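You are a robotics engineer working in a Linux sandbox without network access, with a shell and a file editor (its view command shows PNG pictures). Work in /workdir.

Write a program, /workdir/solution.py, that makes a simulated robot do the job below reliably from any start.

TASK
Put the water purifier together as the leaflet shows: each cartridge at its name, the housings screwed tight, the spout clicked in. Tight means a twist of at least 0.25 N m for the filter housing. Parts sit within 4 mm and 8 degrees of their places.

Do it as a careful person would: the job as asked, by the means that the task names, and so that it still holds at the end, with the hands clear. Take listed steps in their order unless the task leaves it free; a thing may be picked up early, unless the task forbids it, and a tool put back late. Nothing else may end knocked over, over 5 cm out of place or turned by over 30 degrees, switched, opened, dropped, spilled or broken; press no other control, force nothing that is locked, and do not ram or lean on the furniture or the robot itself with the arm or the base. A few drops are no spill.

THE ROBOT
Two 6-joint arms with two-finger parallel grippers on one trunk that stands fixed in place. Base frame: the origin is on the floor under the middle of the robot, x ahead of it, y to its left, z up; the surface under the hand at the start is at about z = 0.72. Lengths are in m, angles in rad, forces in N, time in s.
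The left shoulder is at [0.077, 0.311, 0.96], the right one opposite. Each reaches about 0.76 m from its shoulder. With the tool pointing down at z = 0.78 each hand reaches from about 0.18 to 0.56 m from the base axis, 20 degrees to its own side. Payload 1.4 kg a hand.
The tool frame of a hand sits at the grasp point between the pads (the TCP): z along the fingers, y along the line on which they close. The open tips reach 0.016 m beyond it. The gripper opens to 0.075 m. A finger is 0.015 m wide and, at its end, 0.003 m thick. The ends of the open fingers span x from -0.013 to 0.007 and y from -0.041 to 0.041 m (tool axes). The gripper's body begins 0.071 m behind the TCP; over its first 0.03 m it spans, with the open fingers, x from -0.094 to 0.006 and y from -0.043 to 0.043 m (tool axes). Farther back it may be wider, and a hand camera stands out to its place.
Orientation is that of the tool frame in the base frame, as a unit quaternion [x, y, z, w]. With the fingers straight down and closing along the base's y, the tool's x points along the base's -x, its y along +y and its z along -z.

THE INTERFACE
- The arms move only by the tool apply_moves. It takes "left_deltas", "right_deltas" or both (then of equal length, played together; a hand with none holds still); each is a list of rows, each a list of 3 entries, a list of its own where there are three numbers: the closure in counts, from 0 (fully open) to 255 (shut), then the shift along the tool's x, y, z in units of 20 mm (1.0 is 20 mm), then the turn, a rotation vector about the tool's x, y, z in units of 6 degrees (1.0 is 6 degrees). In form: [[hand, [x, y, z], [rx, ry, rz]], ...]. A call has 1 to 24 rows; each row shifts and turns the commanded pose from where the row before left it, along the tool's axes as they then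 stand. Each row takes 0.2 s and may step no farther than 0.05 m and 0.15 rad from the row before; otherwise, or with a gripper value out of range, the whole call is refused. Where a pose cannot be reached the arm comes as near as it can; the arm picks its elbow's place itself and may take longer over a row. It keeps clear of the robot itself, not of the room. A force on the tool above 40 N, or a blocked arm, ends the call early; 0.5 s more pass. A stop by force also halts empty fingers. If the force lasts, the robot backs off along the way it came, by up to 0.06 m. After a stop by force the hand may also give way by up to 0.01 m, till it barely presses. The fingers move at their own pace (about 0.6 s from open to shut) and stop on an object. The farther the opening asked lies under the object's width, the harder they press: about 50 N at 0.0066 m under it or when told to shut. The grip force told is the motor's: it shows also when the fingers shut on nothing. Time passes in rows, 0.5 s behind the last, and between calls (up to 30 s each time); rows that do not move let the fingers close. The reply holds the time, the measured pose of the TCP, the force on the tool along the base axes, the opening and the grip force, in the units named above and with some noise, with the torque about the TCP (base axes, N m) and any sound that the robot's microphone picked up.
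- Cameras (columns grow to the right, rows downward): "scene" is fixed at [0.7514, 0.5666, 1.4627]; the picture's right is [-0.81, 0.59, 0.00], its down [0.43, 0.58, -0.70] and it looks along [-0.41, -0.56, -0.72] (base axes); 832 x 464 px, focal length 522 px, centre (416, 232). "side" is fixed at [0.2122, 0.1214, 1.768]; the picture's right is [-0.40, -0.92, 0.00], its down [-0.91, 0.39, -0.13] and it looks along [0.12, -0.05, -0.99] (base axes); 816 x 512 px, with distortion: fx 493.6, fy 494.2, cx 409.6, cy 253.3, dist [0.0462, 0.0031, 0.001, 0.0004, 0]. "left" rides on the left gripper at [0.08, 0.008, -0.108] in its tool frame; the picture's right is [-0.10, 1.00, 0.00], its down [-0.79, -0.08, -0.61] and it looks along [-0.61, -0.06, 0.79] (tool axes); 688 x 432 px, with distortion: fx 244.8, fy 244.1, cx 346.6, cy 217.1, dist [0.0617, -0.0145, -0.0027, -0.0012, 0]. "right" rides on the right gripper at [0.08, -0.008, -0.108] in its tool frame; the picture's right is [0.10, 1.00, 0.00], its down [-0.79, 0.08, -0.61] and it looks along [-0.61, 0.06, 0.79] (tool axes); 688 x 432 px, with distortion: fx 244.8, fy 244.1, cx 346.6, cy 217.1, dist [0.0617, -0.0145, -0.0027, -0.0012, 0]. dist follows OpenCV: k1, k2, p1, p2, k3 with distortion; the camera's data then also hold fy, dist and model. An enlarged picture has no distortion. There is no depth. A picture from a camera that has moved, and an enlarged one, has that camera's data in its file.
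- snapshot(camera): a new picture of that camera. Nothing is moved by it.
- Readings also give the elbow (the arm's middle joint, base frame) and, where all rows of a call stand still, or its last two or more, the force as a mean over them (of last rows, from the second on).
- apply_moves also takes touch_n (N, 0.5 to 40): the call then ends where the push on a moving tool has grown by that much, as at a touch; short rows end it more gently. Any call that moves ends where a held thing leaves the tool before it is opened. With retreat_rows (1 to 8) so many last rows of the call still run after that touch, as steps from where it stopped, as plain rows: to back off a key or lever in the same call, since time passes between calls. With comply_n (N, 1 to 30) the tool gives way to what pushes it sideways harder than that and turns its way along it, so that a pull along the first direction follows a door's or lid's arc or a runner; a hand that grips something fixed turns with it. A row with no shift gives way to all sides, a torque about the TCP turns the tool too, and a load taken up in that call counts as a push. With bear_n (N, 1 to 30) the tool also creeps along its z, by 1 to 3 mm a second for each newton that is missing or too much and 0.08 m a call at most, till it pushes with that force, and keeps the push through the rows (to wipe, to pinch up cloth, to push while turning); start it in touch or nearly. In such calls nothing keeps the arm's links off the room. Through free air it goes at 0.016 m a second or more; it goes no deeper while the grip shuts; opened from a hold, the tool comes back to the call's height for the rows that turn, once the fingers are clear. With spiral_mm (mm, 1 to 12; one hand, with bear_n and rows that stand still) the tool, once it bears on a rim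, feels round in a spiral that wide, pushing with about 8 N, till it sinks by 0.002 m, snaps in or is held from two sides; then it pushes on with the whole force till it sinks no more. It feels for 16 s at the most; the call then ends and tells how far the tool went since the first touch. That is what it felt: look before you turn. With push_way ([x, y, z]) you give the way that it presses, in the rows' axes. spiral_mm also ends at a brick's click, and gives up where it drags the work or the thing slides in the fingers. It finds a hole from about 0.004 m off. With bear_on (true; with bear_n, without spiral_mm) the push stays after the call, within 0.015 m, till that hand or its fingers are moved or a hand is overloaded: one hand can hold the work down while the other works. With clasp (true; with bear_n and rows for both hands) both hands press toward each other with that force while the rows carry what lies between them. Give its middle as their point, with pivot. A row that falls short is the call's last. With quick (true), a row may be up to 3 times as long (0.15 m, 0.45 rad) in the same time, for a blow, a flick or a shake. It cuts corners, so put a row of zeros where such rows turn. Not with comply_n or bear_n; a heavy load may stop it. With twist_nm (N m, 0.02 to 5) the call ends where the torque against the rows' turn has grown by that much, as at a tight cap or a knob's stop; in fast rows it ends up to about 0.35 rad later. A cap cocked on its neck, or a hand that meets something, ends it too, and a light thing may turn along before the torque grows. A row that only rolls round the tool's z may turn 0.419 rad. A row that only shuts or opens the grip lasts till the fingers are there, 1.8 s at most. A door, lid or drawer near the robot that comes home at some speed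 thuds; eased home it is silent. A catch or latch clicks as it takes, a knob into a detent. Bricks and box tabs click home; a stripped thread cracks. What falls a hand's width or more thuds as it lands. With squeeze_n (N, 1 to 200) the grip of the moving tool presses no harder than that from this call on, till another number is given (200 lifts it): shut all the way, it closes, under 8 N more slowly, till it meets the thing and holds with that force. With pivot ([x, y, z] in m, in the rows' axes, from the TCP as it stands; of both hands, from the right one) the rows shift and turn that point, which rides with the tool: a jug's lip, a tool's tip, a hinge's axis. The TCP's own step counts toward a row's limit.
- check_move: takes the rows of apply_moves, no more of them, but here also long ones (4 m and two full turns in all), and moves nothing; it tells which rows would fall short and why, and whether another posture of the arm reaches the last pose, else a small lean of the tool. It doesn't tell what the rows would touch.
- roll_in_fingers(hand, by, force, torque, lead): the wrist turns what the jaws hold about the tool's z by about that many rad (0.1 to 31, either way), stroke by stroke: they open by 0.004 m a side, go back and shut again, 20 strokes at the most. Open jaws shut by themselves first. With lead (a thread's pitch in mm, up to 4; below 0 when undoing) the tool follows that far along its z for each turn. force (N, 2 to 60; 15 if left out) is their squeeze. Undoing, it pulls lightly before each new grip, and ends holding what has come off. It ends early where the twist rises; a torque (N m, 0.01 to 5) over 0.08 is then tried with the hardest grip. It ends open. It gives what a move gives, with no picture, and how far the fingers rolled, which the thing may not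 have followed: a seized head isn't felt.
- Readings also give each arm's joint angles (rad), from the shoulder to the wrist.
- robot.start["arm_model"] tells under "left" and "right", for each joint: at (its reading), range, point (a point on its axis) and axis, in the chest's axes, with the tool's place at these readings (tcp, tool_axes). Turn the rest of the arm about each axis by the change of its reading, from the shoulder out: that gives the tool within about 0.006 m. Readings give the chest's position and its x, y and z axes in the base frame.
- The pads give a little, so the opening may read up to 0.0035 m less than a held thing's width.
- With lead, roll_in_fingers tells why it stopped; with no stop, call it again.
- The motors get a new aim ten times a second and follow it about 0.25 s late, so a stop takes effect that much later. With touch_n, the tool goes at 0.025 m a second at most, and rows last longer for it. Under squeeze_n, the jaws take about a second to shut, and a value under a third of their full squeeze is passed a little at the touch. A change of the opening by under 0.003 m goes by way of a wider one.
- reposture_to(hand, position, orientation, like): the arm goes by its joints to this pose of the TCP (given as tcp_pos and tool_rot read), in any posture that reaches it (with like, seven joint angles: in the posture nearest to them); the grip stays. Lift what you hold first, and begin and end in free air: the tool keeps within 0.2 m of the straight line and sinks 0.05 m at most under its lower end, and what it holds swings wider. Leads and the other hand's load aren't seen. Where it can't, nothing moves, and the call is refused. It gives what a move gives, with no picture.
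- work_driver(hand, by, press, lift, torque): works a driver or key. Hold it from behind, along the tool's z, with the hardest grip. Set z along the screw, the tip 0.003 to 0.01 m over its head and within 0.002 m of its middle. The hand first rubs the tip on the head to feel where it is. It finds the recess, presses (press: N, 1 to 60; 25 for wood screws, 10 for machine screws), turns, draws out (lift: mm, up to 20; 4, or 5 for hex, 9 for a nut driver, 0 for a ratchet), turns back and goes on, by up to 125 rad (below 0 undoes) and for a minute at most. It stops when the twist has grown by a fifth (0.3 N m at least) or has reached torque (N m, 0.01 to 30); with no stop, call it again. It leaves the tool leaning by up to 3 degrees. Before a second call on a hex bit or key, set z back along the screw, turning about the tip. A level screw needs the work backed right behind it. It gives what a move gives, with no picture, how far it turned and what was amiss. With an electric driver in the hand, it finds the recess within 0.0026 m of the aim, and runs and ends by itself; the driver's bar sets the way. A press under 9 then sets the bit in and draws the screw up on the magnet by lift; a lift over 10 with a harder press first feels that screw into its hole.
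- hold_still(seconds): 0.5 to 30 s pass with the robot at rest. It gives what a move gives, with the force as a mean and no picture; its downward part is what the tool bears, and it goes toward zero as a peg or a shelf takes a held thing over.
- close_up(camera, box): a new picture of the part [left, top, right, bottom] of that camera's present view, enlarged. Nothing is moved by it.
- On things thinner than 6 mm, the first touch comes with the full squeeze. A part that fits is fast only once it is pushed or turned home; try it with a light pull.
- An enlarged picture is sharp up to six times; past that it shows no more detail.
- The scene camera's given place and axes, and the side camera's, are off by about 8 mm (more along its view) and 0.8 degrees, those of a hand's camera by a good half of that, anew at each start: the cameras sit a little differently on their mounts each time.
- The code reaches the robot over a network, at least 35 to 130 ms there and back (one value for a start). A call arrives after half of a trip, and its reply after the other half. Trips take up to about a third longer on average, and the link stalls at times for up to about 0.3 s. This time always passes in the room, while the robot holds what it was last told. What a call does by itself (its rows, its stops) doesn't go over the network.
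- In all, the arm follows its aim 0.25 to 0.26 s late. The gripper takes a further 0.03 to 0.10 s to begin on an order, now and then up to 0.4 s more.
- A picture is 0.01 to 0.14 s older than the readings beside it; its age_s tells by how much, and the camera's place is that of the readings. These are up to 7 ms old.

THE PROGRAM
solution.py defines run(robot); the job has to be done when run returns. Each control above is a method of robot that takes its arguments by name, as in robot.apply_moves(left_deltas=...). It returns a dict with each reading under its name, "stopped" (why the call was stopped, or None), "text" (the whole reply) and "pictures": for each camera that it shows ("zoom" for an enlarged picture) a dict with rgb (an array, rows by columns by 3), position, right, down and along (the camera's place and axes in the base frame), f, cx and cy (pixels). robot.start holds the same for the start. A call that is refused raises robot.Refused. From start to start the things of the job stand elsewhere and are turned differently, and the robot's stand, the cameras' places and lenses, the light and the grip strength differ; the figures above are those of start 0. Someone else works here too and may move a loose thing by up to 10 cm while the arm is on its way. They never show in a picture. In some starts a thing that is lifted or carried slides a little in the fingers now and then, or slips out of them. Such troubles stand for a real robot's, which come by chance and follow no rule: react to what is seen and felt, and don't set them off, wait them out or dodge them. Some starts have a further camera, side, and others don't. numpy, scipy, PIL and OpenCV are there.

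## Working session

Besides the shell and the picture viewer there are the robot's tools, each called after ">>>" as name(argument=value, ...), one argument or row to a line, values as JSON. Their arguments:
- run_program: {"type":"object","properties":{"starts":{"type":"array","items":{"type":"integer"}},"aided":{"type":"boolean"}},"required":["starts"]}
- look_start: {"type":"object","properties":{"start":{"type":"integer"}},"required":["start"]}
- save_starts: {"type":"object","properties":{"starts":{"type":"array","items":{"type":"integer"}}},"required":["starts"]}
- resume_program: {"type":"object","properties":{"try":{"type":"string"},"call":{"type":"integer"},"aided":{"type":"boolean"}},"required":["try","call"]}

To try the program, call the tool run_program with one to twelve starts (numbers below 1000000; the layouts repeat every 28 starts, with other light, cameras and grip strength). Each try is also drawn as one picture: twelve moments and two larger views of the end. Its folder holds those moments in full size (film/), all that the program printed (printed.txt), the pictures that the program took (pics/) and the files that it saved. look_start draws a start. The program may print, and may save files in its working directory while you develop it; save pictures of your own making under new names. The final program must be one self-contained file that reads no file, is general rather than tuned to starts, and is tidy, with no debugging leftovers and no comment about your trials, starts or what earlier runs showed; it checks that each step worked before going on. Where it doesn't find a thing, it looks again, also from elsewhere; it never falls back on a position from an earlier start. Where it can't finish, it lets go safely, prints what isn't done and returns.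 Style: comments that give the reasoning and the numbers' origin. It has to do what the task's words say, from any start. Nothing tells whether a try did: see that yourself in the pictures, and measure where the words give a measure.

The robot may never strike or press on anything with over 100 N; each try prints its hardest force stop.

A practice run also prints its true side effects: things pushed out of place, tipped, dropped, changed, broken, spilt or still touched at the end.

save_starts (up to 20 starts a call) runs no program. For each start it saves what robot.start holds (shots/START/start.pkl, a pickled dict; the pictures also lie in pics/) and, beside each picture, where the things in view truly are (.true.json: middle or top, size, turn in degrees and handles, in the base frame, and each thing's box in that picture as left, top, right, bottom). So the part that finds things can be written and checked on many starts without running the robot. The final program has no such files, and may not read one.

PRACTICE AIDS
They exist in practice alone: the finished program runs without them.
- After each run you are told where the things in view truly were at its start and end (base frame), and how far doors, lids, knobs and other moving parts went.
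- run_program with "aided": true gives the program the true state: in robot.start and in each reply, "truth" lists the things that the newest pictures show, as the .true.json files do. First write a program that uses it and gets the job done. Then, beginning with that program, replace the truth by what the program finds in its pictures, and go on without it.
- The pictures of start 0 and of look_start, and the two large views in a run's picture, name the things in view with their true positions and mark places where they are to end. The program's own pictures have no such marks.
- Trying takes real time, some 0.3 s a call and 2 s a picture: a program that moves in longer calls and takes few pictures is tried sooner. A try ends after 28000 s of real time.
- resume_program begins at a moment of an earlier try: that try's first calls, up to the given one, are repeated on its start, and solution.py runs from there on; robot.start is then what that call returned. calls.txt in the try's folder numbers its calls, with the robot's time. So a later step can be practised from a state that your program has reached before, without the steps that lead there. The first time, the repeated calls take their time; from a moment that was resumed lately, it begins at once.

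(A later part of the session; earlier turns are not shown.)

>>> run_program(
  starts=[26,27,114,119,126,127,129,130,131,132,133,136],
)

```text
start 26: the program ran to its end; ended at 2841 s after 1601 calls; force stops 0; side effects: none; picture: runs/038_start26/film.png
truly, at the start (base frame, m): purifier base middle [0.405, -0.026, 0.745], turned -9.0 degrees; seal ring middle [0.385, 0.256, 0.738], turned -90.0 degrees; sediment cartridge middle [0.511, 0.443, 0.77], turned -2.0 degrees; end plug middle [0.307, 0.139, 0.733], turned -142.0 degrees; seal ring middle [0.475, 0.256, 0.738], turned -90.0 degrees; carbon cartridge middle [0.734, 0.241, 0.77], turned -57.0 degrees; end plug middle [0.462, 0.171, 0.733], turned 51.0 degrees; seal ring middle [0.565, 0.256, 0.738], turned -90.0 degrees; mineral cartridge middle [0.27, 0.335, 0.77], turned -60.0 degrees; end plug middle [0.399, 0.193, 0.733], turned -103.0 degrees; filter housing middle [0.283, -0.107, 0.747], turned 58.0 degrees; filter housing middle [0.478, -0.107, 0.772], turned -99.0 degrees; filter housing middle [0.615, -0.245, 0.794], turned 63.0 degrees; purifier spout middle [0.386, -0.303, 0.834], turned -90.0 degrees; housing board middle [0.484, -0.253, 0.736], turned -90.0 degrees; side rail middle [0.49, 0.611, 0.742], turned 0.0 degrees
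truly, at the end (base frame, m): purifier base middle [0.404, -0.023, 0.745], turned -11.0 degrees; seal ring middle [0.31, 0.002, 0.752], turned 152.0 degrees; sediment cartridge middle [0.31, 0.003, 0.8], turned -78.0 degrees; end plug middle [0.475, -0.028, 0.852], turned -174.0 degrees; seal ring middle [0.392, -0.013, 0.752], turned -134.0 degrees; carbon cartridge middle [0.392, -0.013, 0.8], turned -96.0 degrees; end plug middle [0.392, -0.013, 0.852], turned 21.0 degrees; seal ring middle [0.474, -0.028, 0.752], turned -154.0 degrees; mineral cartridge middle [0.475, -0.028, 0.8], turned -180.0 degrees; end plug middle [0.31, 0.002, 0.852], turned -118.0 degrees; filter housing middle [0.392, -0.013, 0.821], turned -148.0 degrees; filter housing middle [0.309, 0.003, 0.821], turned 102.0 degrees; filter housing middle [0.475, -0.028, 0.821], turned 83.0 degrees; purifier spout middle [0.388, -0.328, 0.834], turned -91.0 degrees; cartridge board middle [0.475, 0.32, 0.731], turned -90.0 degrees; side rail middle [0.49, 0.611, 0.742], turned 0.0 degrees
Mishap: the seal ring does not come to rest over its place.
Mishap: the seal ring does not come to rest over its place.
Mishap: the end plug is not where it was.
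Mishap: the housing is not to be seen.
Mishap: the housing is not to be seen.
Mishap: the housing is not where it was.
Mishap: no hand can take the spout to its place.
Mishap: no hand can take the spout to its place.
CAP
time 2841.1 calls 1602 1601 wall 3405 robot 3099 cpu 281

start 27: the program ran to its end; ended at 1374 s after 785 calls; force stops 0; side effects: none; picture: runs/038_start27/film.png
truly, at the start (base frame, m): purifier base middle [0.386, -0.066, 0.745], turned 160.0 degrees; seal ring middle [0.335, 0.156, 0.738], turned -90.0 degrees; sediment cartridge middle [0.342, 0.358, 0.77], turned 91.0 degrees; end plug middle [0.264, 0.241, 0.733], turned 1.0 degrees; seal ring middle [0.425, 0.156, 0.738], turned -90.0 degrees; carbon cartridge middle [0.437, 0.278, 0.778], turned -13.0 degrees; end plug middle [0.479, 0.374, 0.733], turned 153.0 degrees; seal ring middle [0.515, 0.156, 0.738], turned -90.0 degrees; mineral cartridge middle [0.24, 0.156, 0.77], turned 104.0 degrees; end plug middle [0.582, 0.103, 0.733], turned -92.0 degrees; filter housing middle [0.346, -0.326, 0.794], turned 129.0 degrees; filter housing middle [0.425, -0.27, 0.786], turned -17.0 degrees; filter housing middle [0.489, -0.385, 0.794], turned 17.0 degrees; purifier spout middle [0.336, -0.451, 0.834], turned -93.0 degrees; housing board middle [0.436, -0.406, 0.736], turned -93.0 degrees; cartridge board middle [0.425, 0.22, 0.731], turned -90.0 degrees
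truly, at the end (base frame, m): purifier base middle [0.386, -0.066, 0.745], turned 160.0 degrees; seal ring middle [0.475, -0.107, 0.752], turned -135.0 degrees; sediment cartridge middle [0.475, -0.107, 0.8], turned -3.0 degrees; end plug middle [0.475, -0.107, 0.852], turned -73.0 degrees; seal ring middle [0.396, -0.079, 0.752], turned -112.0 degrees; carbon cartridge middle [0.396, -0.078, 0.8], turned -48.0 degrees; end plug middle [0.396, -0.079, 0.852], turned 97.0 degrees; seal ring middle [0.317, -0.051, 0.752], turned -132.0 degrees; mineral cartridge middle [0.317, -0.05, 0.8], turned 162.0 degrees; end plug middle [0.316, -0.05, 0.852], turned -157.0 degrees; filter housing middle [0.396, -0.078, 0.821], turned 110.0 degrees; filter housing middle [0.317, -0.05, 0.821], turned -19.0 degrees; filter housing middle [0.475, -0.107, 0.821], turned 31.0 degrees; purifier spout middle [0.269, -0.031, 0.853], turned 160.0 degrees; side rail middle [0.44, 0.511, 0.742], turned 0.0 degrees; housing board middle [0.436, -0.406, 0.736], turned -93.0 degrees
The purifier is put together.
time 1374.1 calls 786 785 wall 1520 robot 1437 cpu 51

start 114: the program ran to its end; ended at 1532 s after 831 calls; force stops 0; side effects: none; picture: runs/038_start114/film.png
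truly, at the start (base frame, m): purifier base middle [0.397, 0.007, 0.745], turned 171.0 degrees; seal ring middle [0.416, 0.167, 0.738], turned -87.0 degrees; sediment cartridge middle [0.431, 0.314, 0.778], turned 100.0 degrees; end plug middle [0.616, 0.066, 0.733], turned -156.0 degrees; seal ring middle [0.506, 0.172, 0.738], turned -87.0 degrees; carbon cartridge middle [0.53, 0.41, 0.737], turned 89.0 degrees; end plug middle [0.585, -0.037, 0.733], turned 176.0 degrees; seal ring middle [0.596, 0.177, 0.738], turned -87.0 degrees; mineral cartridge middle [0.316, 0.308, 0.77], turned -180.0 degrees; end plug middle [0.357, 0.25, 0.733], turned -67.0 degrees; filter housing middle [0.353, -0.241, 0.786], turned -175.0 degrees; filter housing middle [0.456, -0.163, 0.786], turned 38.0 degrees; filter housing middle [0.612, -0.398, 0.794], turned 23.0 degrees; purifier spout middle [0.387, -0.46, 0.834], turned -106.0 degrees; post cap middle [0.355, 0.632, 0.737], turned -90.0 degrees; corner post middle [0.355, 0.695, 0.793], turned -90.0 degrees
truly, at the end (base frame, m): purifier base middle [0.391, 0.018, 0.745], turned 169.0 degrees; seal ring middle [0.485, -0.009, 0.752], turned -106.0 degrees; sediment cartridge middle [0.485, -0.009, 0.8], turned 32.0 degrees; end plug middle [0.321, 0.023, 0.852], turned 165.0 degrees; seal ring middle [0.404, 0.007, 0.752], turned -76.0 degrees; carbon cartridge middle [0.403, 0.007, 0.8], turned -60.0 degrees; end plug middle [0.403, 0.007, 0.852], turned -163.0 degrees; seal ring middle [0.322, 0.023, 0.752], turned -120.0 degrees; mineral cartridge middle [0.321, 0.023, 0.8], turned 121.0 degrees; end plug middle [0.485, -0.008, 0.852], turned -84.0 degrees; filter housing middle [0.403, 0.007, 0.821], turned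 179.0 degrees; filter housing middle [0.486, -0.009, 0.821], turned 64.0 degrees; filter housing middle [0.321, 0.023, 0.821], turned 62.0 degrees; purifier spout middle [0.271, 0.035, 0.853], turned 168.0 degrees; side rail middle [0.49, 0.511, 0.742], turned 0.0 degrees; housing board middle [0.495, -0.439, 0.736], turned -106.0 degrees
The purifier is put together.
time 1532.3 calls 832 831 wall 1671 robot 1590 cpu 53

start 119: the program ran to its end; ended at 1279 s after 723 calls; force stops 0; side effects: none; picture: runs/038_start119/film.png
truly, at the start (base frame, m): purifier base middle [0.405, -0.059, 0.745], turned -94.0 degrees; seal ring middle [0.287, 0.155, 0.738], turned -90.0 degrees; sediment cartridge middle [0.345, 0.377, 0.77], turned -95.0 degrees; end plug middle [0.251, -0.056, 0.733], turned -115.0 degrees; seal ring middle [0.375, 0.156, 0.738], turned -90.0 degrees; carbon cartridge middle [0.502, 0.309, 0.778], turned 40.0 degrees; end plug middle [0.208, 0.014, 0.732], turned 129.0 degrees; seal ring middle [0.465, 0.156, 0.738], turned -90.0 degrees; mineral cartridge middle [0.221, 0.074, 0.738], turned 82.0 degrees; end plug middle [0.383, 0.254, 0.741], turned 70.0 degrees; filter housing middle [0.269, -0.331, 0.794], turned -134.0 degrees; filter housing middle [0.392, -0.302, 0.794], turned 141.0 degrees; filter housing middle [0.5, -0.373, 0.794], turned 89.0 degrees; purifier spout middle [0.297, -0.448, 0.834], turned -84.0 degrees; cartridge board middle [0.375, 0.22, 0.731], turned -90.0 degrees; housing board middle [0.389, -0.387, 0.736], turned -84.0 degrees
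truly, at the end (base frame, m): purifier base middle [0.405, -0.059, 0.745], turned -94.0 degrees; seal ring middle [0.409, -0.129, 0.752], turned -123.0 degrees; sediment cartridge middle [0.419, 0.038, 0.8], turned -164.0 degrees; end plug middle [0.414, -0.045, 0.852], turned -156.0 degrees; seal ring middle [0.419, 0.038, 0.752], turned -104.0 degrees; carbon cartridge middle [0.413, -0.045, 0.8], turned -33.0 degrees; end plug middle [0.408, -0.13, 0.852], turned 117.0 degrees; seal ring middle [0.414, -0.046, 0.752], turned -115.0 degrees; mineral cartridge middle [0.408, -0.13, 0.8], turned 131.0 degrees; end plug middle [0.418, 0.039, 0.852], turned 42.0 degrees; filter housing middle [0.409, -0.129, 0.821], turned -15.0 degrees; filter housing middle [0.414, -0.045, 0.821], turned -148.0 degrees; filter housing middle [0.419, 0.038, 0.821], turned 126.0 degrees; purifier spout middle [0.404, -0.181, 0.853], turned -93.0 degrees; housing board middle [0.389, -0.387, 0.736], turned -84.0 degrees; side rail middle [0.39, 0.511, 0.742], turned 0.0 degrees
The purifier is put together.
time 1279.0 calls 724 723 wall 1452 robot 1382 cpu 48

start 126: the program ran to its end; ended at 1515 s after 863 calls; force stops 0; side effects: none; picture: runs/038_start126/film.png
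truly, at the start (base frame, m): purifier base middle [0.452, -0.061, 0.745], turned 92.0 degrees; seal ring middle [0.367, 0.15, 0.738], turned -90.0 degrees; sediment cartridge middle [0.533, 0.357, 0.77], turned -32.0 degrees; end plug middle [0.334, 0.05, 0.733], turned -63.0 degrees; seal ring middle [0.457, 0.15, 0.738], turned -90.0 degrees; carbon cartridge middle [0.65, 0.3, 0.77], turned -175.0 degrees; end plug middle [0.4, 0.329, 0.733], turned -130.0 degrees; seal ring middle [0.547, 0.149, 0.738], turned -90.0 degrees; mineral cartridge middle [0.5, 0.284, 0.778], turned 160.0 degrees; end plug middle [0.619, 0.218, 0.733], turned -70.0 degrees; filter housing middle [0.31, -0.318, 0.786], turned -147.0 degrees; filter housing middle [0.557, -0.446, 0.794], turned 140.0 degrees; filter housing middle [0.487, -0.265, 0.786], turned 165.0 degrees; purifier spout middle [0.466, -0.505, 0.834], turned -74.0 degrees; corner post middle [0.355, 0.695, 0.793], turned -90.0 degrees; post cap middle [0.355, 0.632, 0.737], turned -90.0 degrees
truly, at the end (base frame, m): purifier base middle [0.453, -0.06, 0.745], turned 92.0 degrees; seal ring middle [0.443, 0.01, 0.752], turned -102.0 degrees; sediment cartridge middle [0.448, -0.158, 0.8], turned -97.0 degrees; end plug middle [0.443, 0.009, 0.852], turned -71.0 degrees; seal ring middle [0.445, -0.075, 0.752], turned -116.0 degrees; carbon cartridge middle [0.446, -0.074, 0.8], turned 115.0 degrees; end plug middle [0.446, -0.074, 0.852], turned 180.0 degrees; seal ring middle [0.448, -0.158, 0.752], turned -120.0 degrees; mineral cartridge middle [0.444, 0.01, 0.8], turned 136.0 degrees; end plug middle [0.448, -0.158, 0.852], turned 59.0 degrees; filter housing middle [0.445, -0.074, 0.821], turned -41.0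 degrees; filter housing middle [0.448, -0.158, 0.821], turned -129.0 degrees; filter housing middle [0.443, 0.01, 0.821], turned -137.0 degrees; purifier spout middle [0.443, 0.062, 0.853], turned 91.0 degrees; side rail middle [0.49, 0.511, 0.742], turned 0.0 degrees; post cap middle [0.355, 0.632, 0.737], turned -90.0 degrees
The purifier is put together.
time 1515.0 calls 864 863 wall 1665 robot 1567 cpu 66

start 127: the program ran to its end; ended at 1645 s after 955 calls; force stops 0; side effects: none; picture: runs/038_start127/film.png
truly, at the start (base frame, m): purifier base middle [0.546, -0.068, 0.745], turned 105.0 degrees; seal ring middle [0.351, 0.226, 0.738], turned -96.0 degrees; sediment cartridge middle [0.469, 0.376, 0.778], turned -123.0 degrees; end plug middle [0.409, -0.054, 0.733], turned 139.0 degrees; seal ring middle [0.44, 0.217, 0.738], turned -96.0 degrees; carbon cartridge middle [0.674, 0.308, 0.77], turned 26.0 degrees; end plug middle [0.406, 0.052, 0.733], turned -105.0 degrees; seal ring middle [0.53, 0.207, 0.738], turned -96.0 degrees; mineral cartridge middle [0.369, 0.38, 0.778], turned 16.0 degrees; end plug middle [0.446, 0.125, 0.733], turned 41.0 degrees; filter housing middle [0.372, -0.314, 0.794], turned -86.0 degrees; filter housing middle [0.536, -0.362, 0.794], turned 144.0 degrees; filter housing middle [0.65, -0.322, 0.786], turned -131.0 degrees; purifier spout middle [0.371, -0.405, 0.834], turned -86.0 degrees; side rail middle [0.49, 0.561, 0.742], turned 0.0 degrees; cartridge board middle [0.447, 0.28, 0.731], turned -96.0 degrees
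truly, at the end (base frame, m): purifier base middle [0.542, -0.072, 0.745], turned 102.0 degrees; seal ring middle [0.538, -0.087, 0.752], turned -145.0 degrees; sediment cartridge middle [0.555, -0.169, 0.8], turned 170.0 degrees; end plug middle [0.537, -0.087, 0.852], turned 128.0 degrees; seal ring middle [0.52, -0.006, 0.752], turned -126.0 degrees; carbon cartridge middle [0.537, -0.087, 0.8], turned -19.0 degrees; end plug middle [0.519, -0.006, 0.852], turned -115.0 degrees; seal ring middle [0.556, -0.169, 0.752], turned -150.0 degrees; mineral cartridge middle [0.519, -0.006, 0.8], turned -44.0 degrees; end plug middle [0.555, -0.169, 0.852], turned 4.0 degrees; filter housing middle [0.537, -0.088, 0.821], turned -36.0 degrees; filter housing middle [0.519, -0.005, 0.821], turned -149.0 degrees; filter housing middle [0.555, -0.17, 0.821], turned -122.0 degrees; purifier spout middle [0.51, 0.045, 0.853], turned 100.0 degrees; housing board middle [0.464, -0.347, 0.736], turned -86.0 degrees; cartridge board middle [0.447, 0.28, 0.731], turned -96.0 degrees
Mishap: the housing does not come to rest over its place.
The purifier is put together.
time 1645.2 calls 956 955 wall 2073 robot 1973 cpu 73

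start 129: the program ran to its end; ended at 1464 s after 842 calls; force stops 0; side effects: none; picture: runs/038_start129/film.png
truly, at the start (base frame, m): purifier base middle [0.48, -0.078, 0.745], turned -88.0 degrees; seal ring middle [0.379, 0.152, 0.738], turned -91.0 degrees; sediment cartridge middle [0.484, 0.359, 0.77], turned 19.0 degrees; end plug middle [0.294, -0.003, 0.733], turned -29.0 degrees; seal ring middle [0.469, 0.15, 0.738], turned -91.0 degrees; carbon cartridge middle [0.52, 0.264, 0.778], turned -151.0 degrees; end plug middle [0.467, 0.26, 0.741], turned 93.0 degrees; seal ring middle [0.559, 0.148, 0.738], turned -91.0 degrees; mineral cartridge middle [0.351, 0.341, 0.77], turned 141.0 degrees; end plug middle [0.621, 0.343, 0.733], turned -92.0 degrees; filter housing middle [0.411, -0.424, 0.794], turned -2.0 degrees; filter housing middle [0.561, -0.271, 0.786], turned 152.0 degrees; filter housing middle [0.683, -0.413, 0.746], turned -87.0 degrees; purifier spout middle [0.373, -0.493, 0.834], turned -82.0 degrees; housing board middle [0.463, -0.431, 0.736], turned -82.0 degrees; post cap middle [0.355, 0.632, 0.737], turned -90.0 degrees
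truly, at the end (base frame, m): purifier base middle [0.479, -0.079, 0.745], turned -88.0 degrees; seal ring middle [0.484, 0.02, 0.752], turned -106.0 degrees; sediment cartridge middle [0.483, 0.019, 0.8], turned -34.0 degrees; end plug middle [0.484, 0.02, 0.852], turned -44.0 degrees; seal ring middle [0.487, -0.064, 0.752], turned -115.0 degrees; carbon cartridge middle [0.486, -0.064, 0.8], turned 151.0 degrees; end plug middle [0.486, -0.064, 0.852], turned 52.0 degrees; seal ring middle [0.49, -0.149, 0.752], turned -134.0 degrees; mineral cartridge middle [0.489, -0.149, 0.8], turned 55.0 degrees; end plug middle [0.489, -0.148, 0.852], turned -146.0 degrees; filter housing middle [0.487, -0.064, 0.821], turned 118.0 degrees; filter housing middle [0.484, 0.02, 0.821], turned -177.0 degrees; filter housing middle [0.489, -0.148, 0.821], turned -67.0 degrees; purifier spout middle [0.489, -0.2, 0.853], turned -90.0 degrees; housing board middle [0.463, -0.431, 0.736], turned -82.0 degrees; side rail middle [0.49, 0.511, 0.742], turned 0.0 degrees
Mishap: the housing is not where it was.
Mishap: stopped in row 8 (right hand): the held thing left the tool; the commanded pose is now the measured one.
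The purifier is put together.
time 1463.7 calls 843 842 wall 1612 robot 1510 cpu 76

start 130: the program ran to its end; ended at 1454 s after 805 calls; force stops 0; side effects: none; picture: runs/038_start130/film.png
truly, at the start (base frame, m): purifier base middle [0.321, -0.123, 0.745], turned 13.0 degrees; seal ring middle [0.285, 0.156, 0.738], turned -90.0 degrees; sediment cartridge middle [0.282, 0.372, 0.77], turned -115.0 degrees; end plug middle [0.418, 0.09, 0.733], turned 104.0 degrees; seal ring middle [0.375, 0.156, 0.738], turned -90.0 degrees; carbon cartridge middle [0.469, 0.318, 0.778], turned 76.0 degrees; end plug middle [0.349, 0.278, 0.741], turned -45.0 degrees; seal ring middle [0.465, 0.156, 0.738], turned -90.0 degrees; mineral cartridge middle [0.184, 0.133, 0.77], turned 43.0 degrees; end plug middle [0.406, 0.35, 0.733], turned -98.0 degrees; filter housing middle [0.26, -0.324, 0.794], turned -59.0 degrees; filter housing middle [0.511, -0.268, 0.746], turned 159.0 degrees; filter housing middle [0.628, -0.37, 0.786], turned 100.0 degrees; purifier spout middle [0.234, -0.435, 0.834], turned -98.0 degrees; housing board middle [0.338, -0.399, 0.736], turned -98.0 degrees; cartridge board middle [0.375, 0.22, 0.731], turned -90.0 degrees
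truly, at the end (base frame, m): purifier base middle [0.321, -0.123, 0.745], turned 13.0 degrees; seal ring middle [0.223, -0.137, 0.752], turned -179.0 degrees; sediment cartridge middle [0.223, -0.137, 0.8], turned 21.0 degrees; end plug middle [0.388, -0.099, 0.852], turned 94.0 degrees; seal ring middle [0.305, -0.119, 0.752], turned -143.0 degrees; carbon cartridge middle [0.305, -0.118, 0.8], turned -13.0 degrees; end plug middle [0.306, -0.118, 0.852], turned -106.0 degrees; seal ring middle [0.387, -0.1, 0.752], turned -108.0 degrees; mineral cartridge middle [0.387, -0.099, 0.8], turned 65.0 degrees; end plug middle [0.224, -0.137, 0.852], turned 121.0 degrees; filter housing middle [0.387, -0.099, 0.821], turned 26.0 degrees; filter housing middle [0.223, -0.137, 0.821], turned 118.0 degrees; filter housing middle [0.305, -0.118, 0.821], turned 143.0 degrees; purifier spout middle [0.437, -0.09, 0.853], turned 11.0 degrees; housing board middle [0.338, -0.4, 0.736], turned -98.0 degrees; side rail middle [0.39, 0.511, 0.742], turned 0.0 degrees
Mishap: the mineral cartridge is not where it was.
Mishap: the carbon cartridge has slipped in the fingers.
The purifier is put together.
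time 1454.2 calls 806 805 wall 1594 robot 1498 cpu 71

start 131: the program ran to its end; ended at 1614 s after 957 calls; force stops 0; side effects: none; picture: runs/038_start131/film.png
truly, at the start (base frame, m): purifier base middle [0.539, 0.089, 0.745], turned -128.0 degrees; seal ring middle [0.435, 0.306, 0.738], turned -90.0 degrees; sediment cartridge middle [0.514, 0.452, 0.778], turned 76.0 degrees; end plug middle [0.483, 0.51, 0.733], turned 114.0 degrees; seal ring middle [0.525, 0.306, 0.738], turned -90.0 degrees; carbon cartridge middle [0.648, 0.45, 0.778], turned 75.0 degrees; end plug middle [0.581, 0.413, 0.741], turned -6.0 degrees; seal ring middle [0.615, 0.306, 0.738], turned -90.0 degrees; mineral cartridge middle [0.404, 0.427, 0.778], turned -15.0 degrees; end plug middle [0.36, 0.341, 0.733], turned -23.0 degrees; filter housing middle [0.435, -0.116, 0.786], turned 10.0 degrees; filter housing middle [0.487, -0.292, 0.794], turned 82.0 degrees; filter housing middle [0.641, -0.115, 0.746], turned 164.0 degrees; purifier spout middle [0.401, -0.316, 0.834], turned -93.0 degrees; housing board middle [0.502, -0.271, 0.736], turned -93.0 degrees; tea packet middle [0.53, -0.54, 0.731], turned -82.0 degrees
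truly, at the end (base frame, m): purifier base middle [0.538, 0.089, 0.745], turned -128.0 degrees; seal ring middle [0.553, 0.095, 0.752], turned -111.0 degrees; sediment cartridge middle [0.605, 0.161, 0.8], turned 8.0 degrees; end plug middle [0.553, 0.096, 0.852], turned 70.0 degrees; seal ring middle [0.605, 0.161, 0.752], turned -114.0 degrees; carbon cartridge middle [0.553, 0.096, 0.8], turned 40.0 degrees; end plug middle [0.605, 0.16, 0.852], turned -35.0 degrees; seal ring middle [0.501, 0.029, 0.752], turned -131.0 degrees; mineral cartridge middle [0.501, 0.03, 0.8], turned -60.0 degrees; end plug middle [0.501, 0.03, 0.852], turned -57.0 degrees; filter housing middle [0.605, 0.161, 0.821], turned 25.0 degrees; filter housing middle [0.553, 0.095, 0.821], turned -173.0 degrees; filter housing middle [0.501, 0.029, 0.821], turned 148.0 degrees; purifier spout middle [0.468, -0.011, 0.853], turned -129.0 degrees; housing board middle [0.502, -0.271, 0.736], turned -93.0 degrees; cartridge board middle [0.525, 0.37, 0.731], turned -90.0 degrees
The purifier is put together.
time 1613.5 calls 958 957 wall 1990 robot 1887 cpu 81

start 132: the program ran to its end; ended at 1767 s after 1082 calls; force stops 0; side effects: none; picture: runs/038_start132/film.png
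truly, at the start (base frame, m): purifier base middle [0.569, 0.079, 0.745], turned 94.0 degrees; seal ring middle [0.426, 0.309, 0.738], turned -89.0 degrees; sediment cartridge middle [0.511, 0.458, 0.778], turned 32.0 degrees; end plug middle [0.377, 0.075, 0.733], turned 180.0 degrees; seal ring middle [0.516, 0.311, 0.738], turned -89.0 degrees; carbon cartridge middle [0.618, 0.453, 0.778], turned -39.0 degrees; end plug middle [0.423, 0.212, 0.733], turned 101.0 degrees; seal ring middle [0.606, 0.313, 0.738], turned -89.0 degrees; mineral cartridge middle [0.325, 0.453, 0.77], turned 130.0 degrees; end plug middle [0.359, 0.202, 0.733], turned -176.0 degrees; filter housing middle [0.382, -0.119, 0.786], turned -11.0 degrees; filter housing middle [0.436, -0.128, 0.751], turned -148.0 degrees; filter housing middle [0.651, -0.197, 0.794], turned 56.0 degrees; purifier spout middle [0.455, -0.323, 0.834], turned -88.0 degrees; cartridge board middle [0.515, 0.375, 0.731], turned -89.0 degrees; housing board middle [0.551, -0.269, 0.736], turned -88.0 degrees
truly, at the end (base frame, m): purifier base middle [0.567, 0.078, 0.745], turned 94.0 degrees; seal ring middle [0.56, 0.064, 0.752], turned -79.0 degrees; sediment cartridge middle [0.566, -0.021, 0.8], turned -7.0 degrees; end plug middle [0.566, -0.021, 0.852], turned 146.0 degrees; seal ring middle [0.565, -0.021, 0.752], turned -127.0 degrees; carbon cartridge middle [0.56, 0.064, 0.8], turned -90.0 degrees; end plug middle [0.56, 0.063, 0.852], turned 85.0 degrees; seal ring middle [0.555, 0.147, 0.752], turned -106.0 degrees; mineral cartridge middle [0.554, 0.148, 0.8], turned 43.0 degrees; end plug middle [0.555, 0.148, 0.852], turned 178.0 degrees; filter housing middle [0.56, 0.063, 0.821],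 turned -40.0 degrees; filter housing middle [0.555, 0.147, 0.821], turned 54.0 degrees; filter housing middle [0.565, -0.021, 0.821], turned 66.0 degrees; purifier spout middle [0.553, 0.201, 0.853], turned 97.0 degrees; cartridge board middle [0.515, 0.375, 0.731], turned -89.0 degrees; tea packet middle [0.53, -0.54, 0.731], turned -82.0 degrees
Mishap: the seal ring does not sit right.
Mishap: the sediment cartridge has slipped in the fingers.
The purifier is put together.
time 1767.3 calls 1083 1082 wall 2306 robot 2215 cpu 70

start 133: the program ran to its end; ended at 1941 s after 1153 calls; force stops 0; side effects: none; picture: runs/038_start133/film.png
truly, at the start (base frame, m): purifier base middle [0.301, 0.053, 0.745], turned -124.0 degrees; seal ring middle [0.285, 0.256, 0.738], turned -90.0 degrees; sediment cartridge middle [0.377, 0.463, 0.77], turned -14.0 degrees; end plug middle [0.247, 0.357, 0.741], turned -137.0 degrees; seal ring middle [0.375, 0.256, 0.738], turned -90.0 degrees; carbon cartridge middle [0.51, 0.491, 0.737], turned 1.0 degrees; end plug middle [0.216, 0.422, 0.733], turned 161.0 degrees; seal ring middle [0.465, 0.256, 0.738], turned -90.0 degrees; mineral cartridge middle [0.274, 0.443, 0.77], turned 176.0 degrees; end plug middle [0.509, 0.364, 0.741], turned 92.0 degrees; filter housing middle [0.206, -0.176, 0.786], turned -22.0 degrees; filter housing middle [0.3, -0.292, 0.794], turned -179.0 degrees; filter housing middle [0.394, -0.15, 0.786], turned -130.0 degrees; purifier spout middle [0.252, -0.391, 0.834], turned -84.0 degrees; cartridge board middle [0.375, 0.32, 0.731], turned -90.0 degrees; housing board middle [0.344, -0.332, 0.736], turned -84.0 degrees
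truly, at the end (base frame, m): purifier base middle [0.301, 0.052, 0.745], turned -124.0 degrees; seal ring middle [0.363, 0.129, 0.752], turned -73.0 degrees; sediment cartridge middle [0.363, 0.129, 0.8], turned -18.0 degrees; end plug middle [0.363, 0.129, 0.852], turned 1.0 degrees; seal ring middle [0.316, 0.059, 0.752], turned -124.0 degrees; carbon cartridge middle [0.315, 0.059, 0.8], turned -34.0 degrees; end plug middle [0.268, -0.01, 0.852], turned 152.0 degrees; seal ring middle [0.268, -0.01, 0.752], turned -147.0 degrees; mineral cartridge middle [0.268, -0.01, 0.8], turned 54.0 degrees; end plug middle [0.314, 0.06, 0.852], turned 111.0 degrees; filter housing middle [0.363, 0.129, 0.821], turned -25.0 degrees; filter housing middle [0.315, 0.059, 0.821], turned -58.0 degrees; filter housing middle [0.268, -0.01, 0.821], turned -92.0 degrees; purifier spout middle [0.237, -0.052, 0.853], turned -124.0 degrees; housing board middle [0.344, -0.332, 0.736], turned -84.0 degrees; cartridge board middle [0.375, 0.32, 0.731], turned -90.0 degrees
Mishap: the end plug is not where it was.
Mishap: the end plug does not go in.
Mishap: the end plug is not where it was.
The purifier is put together.
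time 1941.2 calls 1154 1153 wall 2153 robot 2017 cpu 104

start 136: the program ran to its end; ended at 1352 s after 787 calls; force stops 0; side effects: none; picture: runs/038_start136/film.png
truly, at the start (base frame, m): purifier base middle [0.502, -0.063, 0.745], turned -88.0 degrees; seal ring middle [0.349, 0.138, 0.738], turned -89.0 degrees; sediment cartridge middle [0.394, 0.276, 0.778], turned 170.0 degrees; end plug middle [0.368, -0.045, 0.733], turned -102.0 degrees; seal ring middle [0.439, 0.14, 0.738], turned -89.0 degrees; carbon cartridge middle [0.639, 0.344, 0.738], turned 124.0 degrees; end plug middle [0.451, 0.348, 0.733], turned -100.0 degrees; seal ring middle [0.529, 0.142, 0.738], turned -89.0 degrees; mineral cartridge middle [0.362, 0.348, 0.77], turned -135.0 degrees; end plug middle [0.354, 0.022, 0.733], turned 39.0 degrees; filter housing middle [0.357, -0.257, 0.786], turned -147.0 degrees; filter housing middle [0.528, -0.428, 0.794], turned -85.0 degrees; filter housing middle [0.575, -0.267, 0.786], turned -69.0 degrees; purifier spout middle [0.407, -0.465, 0.834], turned -99.0 degrees; cartridge board middle [0.437, 0.204, 0.731], turned -89.0 degrees; housing board middle [0.511, -0.431, 0.736], turned -99.0 degrees
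truly, at the end (base frame, m): purifier base middle [0.502, -0.062, 0.745], turned -88.0 degrees; seal ring middle [0.508, 0.036, 0.752], turned -93.0 degrees; sediment cartridge middle [0.507, 0.036, 0.8], turned -168.0 degrees; end plug middle [0.507, 0.036, 0.852], turned -87.0 degrees; seal ring middle [0.51, -0.048, 0.752], turned -125.0 degrees; carbon cartridge middle [0.51, -0.048, 0.8], turned 150.0 degrees; end plug middle [0.512, -0.132, 0.852], turned -143.0 degrees; seal ring middle [0.513, -0.132, 0.752], turned -111.0 degrees; mineral cartridge middle [0.512, -0.132, 0.8], turned 157.0 degrees; end plug middle [0.51, -0.048, 0.852], turned 25.0 degrees; filter housing middle [0.512, -0.132, 0.821], turned -153.0 degrees; filter housing middle [0.51, -0.048, 0.821], turned -27.0 degrees; filter housing middle [0.508, 0.036, 0.821], turned -48.0 degrees; purifier spout middle [0.512, -0.184, 0.853], turned -89.0 degrees; housing board middle [0.511, -0.431, 0.736], turned -99.0 degrees; side rail middle [0.49, 0.511, 0.742], turned 0.0 degrees
The purifier is put together.
time 1351.7 calls 788 787 wall 1520 robot 1454 cpu 45
```

```bash
cd /workdir && wc -l src/*.py && cat src/89z_spout.py
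```

```text
   122 src/00_head.py
   297 src/10_arm.py
   392 src/20_shapes.py
   201 src/30_view.py
   166 src/40_map.py
   180 src/50_find.py
   100 src/60_room.py
   120 src/70_parts.py
   190 src/80_eyes.py
   117 src/82_hands.py
   227 src/84_survey.py
   163 src/86_plan.py
   235 src/87_carry.py
   217 src/88_fit.py
   137 src/89_turn.py
   194 src/89z_spout.py
    84 src/90_job.py
  3142 total


# ---------------------------------------------------------------- the spout

class Plumber(Turner):
    """Fits the spout, which cannot be set down on its way."""

    def trace_spout(self, arm, part):
        """Find the held spout however far it has slid; its weight swings the foot away from the arch.
        Chrome has false edges all over, so the fit wins that explains the longest outline."""
        hold = part.grip.holds[part.hold]
        pinch, moves = carry(hold, part.grip.pad), (np.arange(0, 0.04, 0.0075), np.arange(-0.21, 0.46, 0.03), (-0.1, 0, 0.1))
        guesses = np.array([inverse(hold) @ pose(about_x(angle), pinch) @ pose(about_z(twist), -pinch - Z * slide)
                            for slide, angle, twist in itertools.product(*moves)])
        view = self.picture(arm, carry(self.tool(arm), np.vstack([guesses[:, :3, 3], part.grip.pad])))
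        on_hand = self.chart.on_hand(view)
        fits = [view.fit(SPOUT, view.vote(SPOUT, at, 0.003), spread_of(0.04, 0.003), (), (4, 2)) for at in inverse(on_hand) @ guesses]
        fits = [fit for fit in fits if fit and fit.support > 0.55]
        if not fits:
            raise Trouble("the spout does not show in the hand")
        fits.sort(key=lambda fit: fit.count * (1.5 / fit.support - 2.5))
        # Of the five best, the one that agrees most with the others.
        feet = np.array([fit.pose[:3, 3] for fit in fits[:5]])
        part.in_hand = on_hand @ fits[np.linalg.norm(feet - feet[:, None], axis=2).sum(1).argmin()].pose
        note("TRACE", carry(on_hand, feet) * 1e3, [round(fit.support, 2) for fit in fits[:5]], (hold @ part.in_hand)[:3, 3] * 1e3,
             view=view, shape=SPOUT, at=inverse(on_hand) @ part.in_hand)

    def footing(self, arm, part, shifts):
        """A pose in which the held spout can stand on the bare table, with room for these shifts of the hand."""
        hold = part.grip.holds[part.hold]
        spots = self.spots(0.04, 12) + self.spots(0.025, 4)
        places = np.array([upright(x, y, TABLE) @ SPINS for x, y, _ in spots]).reshape(-1, 4, 4)
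        # A spout that has slid hangs about 0.03 m lower and 0.3 rad askew.
        tools = [pose(about_x(-0.3) @ hold[:3, :3], hold[:3, 3] + Z * 0.05)] + [shifted(hold, by) for by in shifts]
        costs = sum(self.strain(arm, part, self.where(part), places @ tool) for tool in tools)
        if not np.isfinite(costs).any():
            raise Trouble("there is no room to stand the spout on the table")
        return places[costs.argmin()]

    def stand_spout(self, arm, part, place):
        """Stand the spout's foot on the table, loosen the grip, and slide the hand back to its hold."""
        hold = part.grip.holds[part.hold]
        self.trace_spout(arm, part)
        self.glide(arm, self.over(part, place, 0.02), 0.008)
        self.glide(arm, self.over(part, place, -0.012), 0.003)
        arm.set_opening(0, 3)
        for force in range(2, 15, 2):
            self.glide(arm, place @ hold, 0.003, force=-force * Z)
            note("SLIDE", force, (self.tool(arm) - place @ hold)[:3, 3] * 1e3, np.array(arm.reading("wrist_force")), arm.opening, arm.reading("finger_force"))
            if (self.tool(arm) - place @ hold)[2, 3] < 0.003:
                break
        arm.relax()
        part.in_hand = part.grasp = inverse(hold)

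    def reseat_spout(self, arm, part):
        """Get the spout back to where the pads took it. Over the bare table nothing else passes for its foot."""
        hold, place = part.grip.holds[part.hold], self.footing(arm, part, (0, Z * 0.07))
        part.in_hand = part.grasp = inverse(hold)
        self.go_to_work(arm, shifted(place @ hold, Z * 0.07))
        for _ in range(3):
            if self.holds_well(arm, part):
                return
            try:
                self.stand_spout(arm, part, place)
            finally:
                arm.set_opening(0, part.grip.squeeze)
            self.glide(arm, shifted(place @ hold, Z * 0.07))

    def lay_spout_down(self):
        """With its foot on the table and a light grip, the spout tips over onto its back as the hand sinks."""
        arm, part = self.spout.holder, self.spout
        if arm:
            hold = part.grip.holds[part.hold]
            arc = (about_x(-np.linspace(0, 1.35, 6)) - np.eye(3)) @ carry(hold, part.grip.pad)
            place = self.footing(arm, part, [Z * 0.07, *arc])
            self.go_to_work(arm, shifted(place @ hold, Z * 0.07))
            self.stand_spout(arm, part, place)
            self.glide(arm, place @ shifted(hold, arc), 0.008)
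            arm.set_opening(FULL_OPENING)
            part.holder = part.seat = None
            self.glide(arm, shifted(self.tool(arm), Z * 0.1))

    def hand_gap(self, tools, opening):
        """The least distance between the arms, with their tools at or backed off from these poses."""
        sets = []
        for arm, tool in zip(self.arms, tools):
            q = self.chart.joints(arm.side, shifted(tool, np.outer([0, -0.5, -1], tool[:3, 2]) * SPOUT_GRIP.stand_off))
            centres, radii = arm_balls(arm.side, q, hand_balls(opening), self.chart)
            sets += [centres.reshape(-1, 3), np.tile(radii, 3)]
        return (np.linalg.norm(sets[0][:, None] - sets[2], axis=2) - sets[1][:, None] - sets[3]).min()

    def meeting(self, part, goal):
        """Where no arm does well at both the spout's block and its socket, one holds the spout up to
        the other. Returns its carry and the other's hold, or None if that is no easier."""
        self.brush = 0
        direct = self.easiest([part], goal, LIFT)
        limit = direct.cost - 2 if direct else np.inf
        if limit < 6:
            return None
        _, taking, takes = self.starts(part)[0]
        final = self.options(part, goal, fitting=True)[0]
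        onward = np.min([final] + [costs + SET_DOWN_COST + (costs + final).min() for _, costs, _ in self.rests(part, False)], 0)
        taking, choices = np.where(abs(part.grip.leans) > 1, taking, np.inf), []
        for x, y, yaw in itertools.product((0.26, 0.34, 0.42), (-0.12, 0, 0.12), np.arange(12) * math.pi / 6):
            place = upright(x, y, OVER_BOARDS, yaw)
            balls = moved_balls(place, SPOUT.balls())
            if gaps(balls[:, :3], balls[:, 3], self.obstacles(None, part, parked=True)).min() > 0.03:
                costs, tools = self.options(part, place)
                total = (taking + costs)[:, :, None] + (costs + onward)[::-1, None, :]
                choices += [(total[index], *index, place, tools) for index in zip(*np.nonzero(total < limit))]
        for cost, giver, low, top, place, tools in sorted(choices, key=lambda choice: choice[0])[:2000]:
            if self.hand_gap([tools[k, low if k == giver else top] for k in range(2)], part.width + 0.022) > 0.01:
                note("MEETING", cost, giver, np.degrees(part.grip.leans[[low, top]]), place[:3, 3], tools[giver, low, :3, 2], tools[1 - giver, top, :3, 2])
                return Carry(cost, part, self.arms[giver], takes[giver, low], np.eye(4), low, place, tools[giver, low], False), top
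        return None

    def hand_over(self, plan, top):
        """Pass the spout on, unless it stands otherwise than was thought or the fingers miss it."""
        part = plan.part
        if not part.holder:
            if not self.pick(plan):
                return
            self.draw_spout(plan.arm, part)
        giver, taker = plan.arm, self.arms[plan.arm is self.arms[0]]
        self.go_to_work(giver, plan.put)
        tool = self.where(part) @ part.grip.holds[top]
        way = -tool[:3, 2] * part.grip.stand_off
        self.travel(taker, shifted(tool, way), part.width + 0.022)
        taker.resync()
        try:
            self.close_in(taker, tool, way)
            if self.close_on(taker, part, part.grip.squeeze):
                part.hold = top
                self.take_hold(taker, part, self.where(part))
        finally:
            # The hand that does not have the spout makes way.
            free = giver if part.holder is taker else taker
            free.set_opening(part.width + 0.022)
            self.glide(free, self.tool(free) @ pose(at=-Z * part.grip.stand_off), 0.01)

    def put_spout(self, seat):
        """The catch also keeps it from turning. Where no hand can take it from its block to stand
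        square, it first goes in turned, and is then drawn out and put in again with a new hold."""
        if self.where(self.spout) is None:
            raise Trouble("the spout is not to be seen")
        for _ in range(5):
            meeting = self.meeting(self.spout, self.base.mark.pose @ seat)
            if not meeting:
                break
            self.hand_over(*meeting)
        arm, part = self.fetch([self.spout], seat, LIFT)
        self.link.heard, part.seat = "", seat @ pose(about_z(self.yaw_on_base(part)))
        self.insert(arm, part, self.base, at_height(seat, BASE.socket_top), BASE.socket_top - SPOUT_SEAT, 0.0006, 0.1)
        self.click_in(arm)
        part.seat = seat @ pose(about_z(self.yaw_on_base(part)))
        try:
            self.let_go(arm, part, self.base.mark.pose @ part.seat)
            part.seat = seat @ pose(about_z(self.see_heading(part)))
        finally:
            part.mark = None

    def see_heading(self, part):
        """Views from above tell which way the fitted spout points, but one alone may be 4 degrees off."""
        views, yaws = [], []
        while len(yaws) < 3 and len(views) < 5:
            part.mark = None
            views.append(self.peer(corners(SPOUT, self.where(part), 0.015), views))
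            self.spot(views[-1], part, SPOUT.plain - 0.12)
            if part.mark:
                yaws.append(self.yaw_on_base(part))
        note("SPOUT YAW", np.degrees(yaws), math.degrees(np.median(yaws or [0])))
        return np.median(yaws or [self.yaw_on_base(part)])

    def spout_is_in(self):
        """Its heading is seen to about 2 degrees, which leaves 5.5 of the 8 that are allowed."""
        spout = self.spout
        return spout.seat is not None and not spout.holder and self.clicked() and abs(self.yaw_on_base(spout)) < math.radians(5.5)

    def clicked(self):
        """The spout's catch snaps as it takes and pops as it lets go."""
        return self.link.heard.rfind("snap") > self.link.heard.rfind("pop")

    def click_in(self, arm):
        """Press harder and harder until the catch snaps; past 12 N the spout pivots in the fingers."""
        for force in (4, 8, 12):
            if not self.clicked():
                self.glide(arm, shifted(self.tool(arm), -0.002 * Z), 0.003, force=-force * Z)
                note("CLICK", force, self.clicked(), np.array(arm.reading("wrist_force")))
        arm.relax()
        if not self.clicked():
            raise Trouble("the spout does not click in")

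    def yaw_on_base(self, part):
        return heading((inverse(self.base.mark.pose) @ self.where(part))[:3, 0])
```

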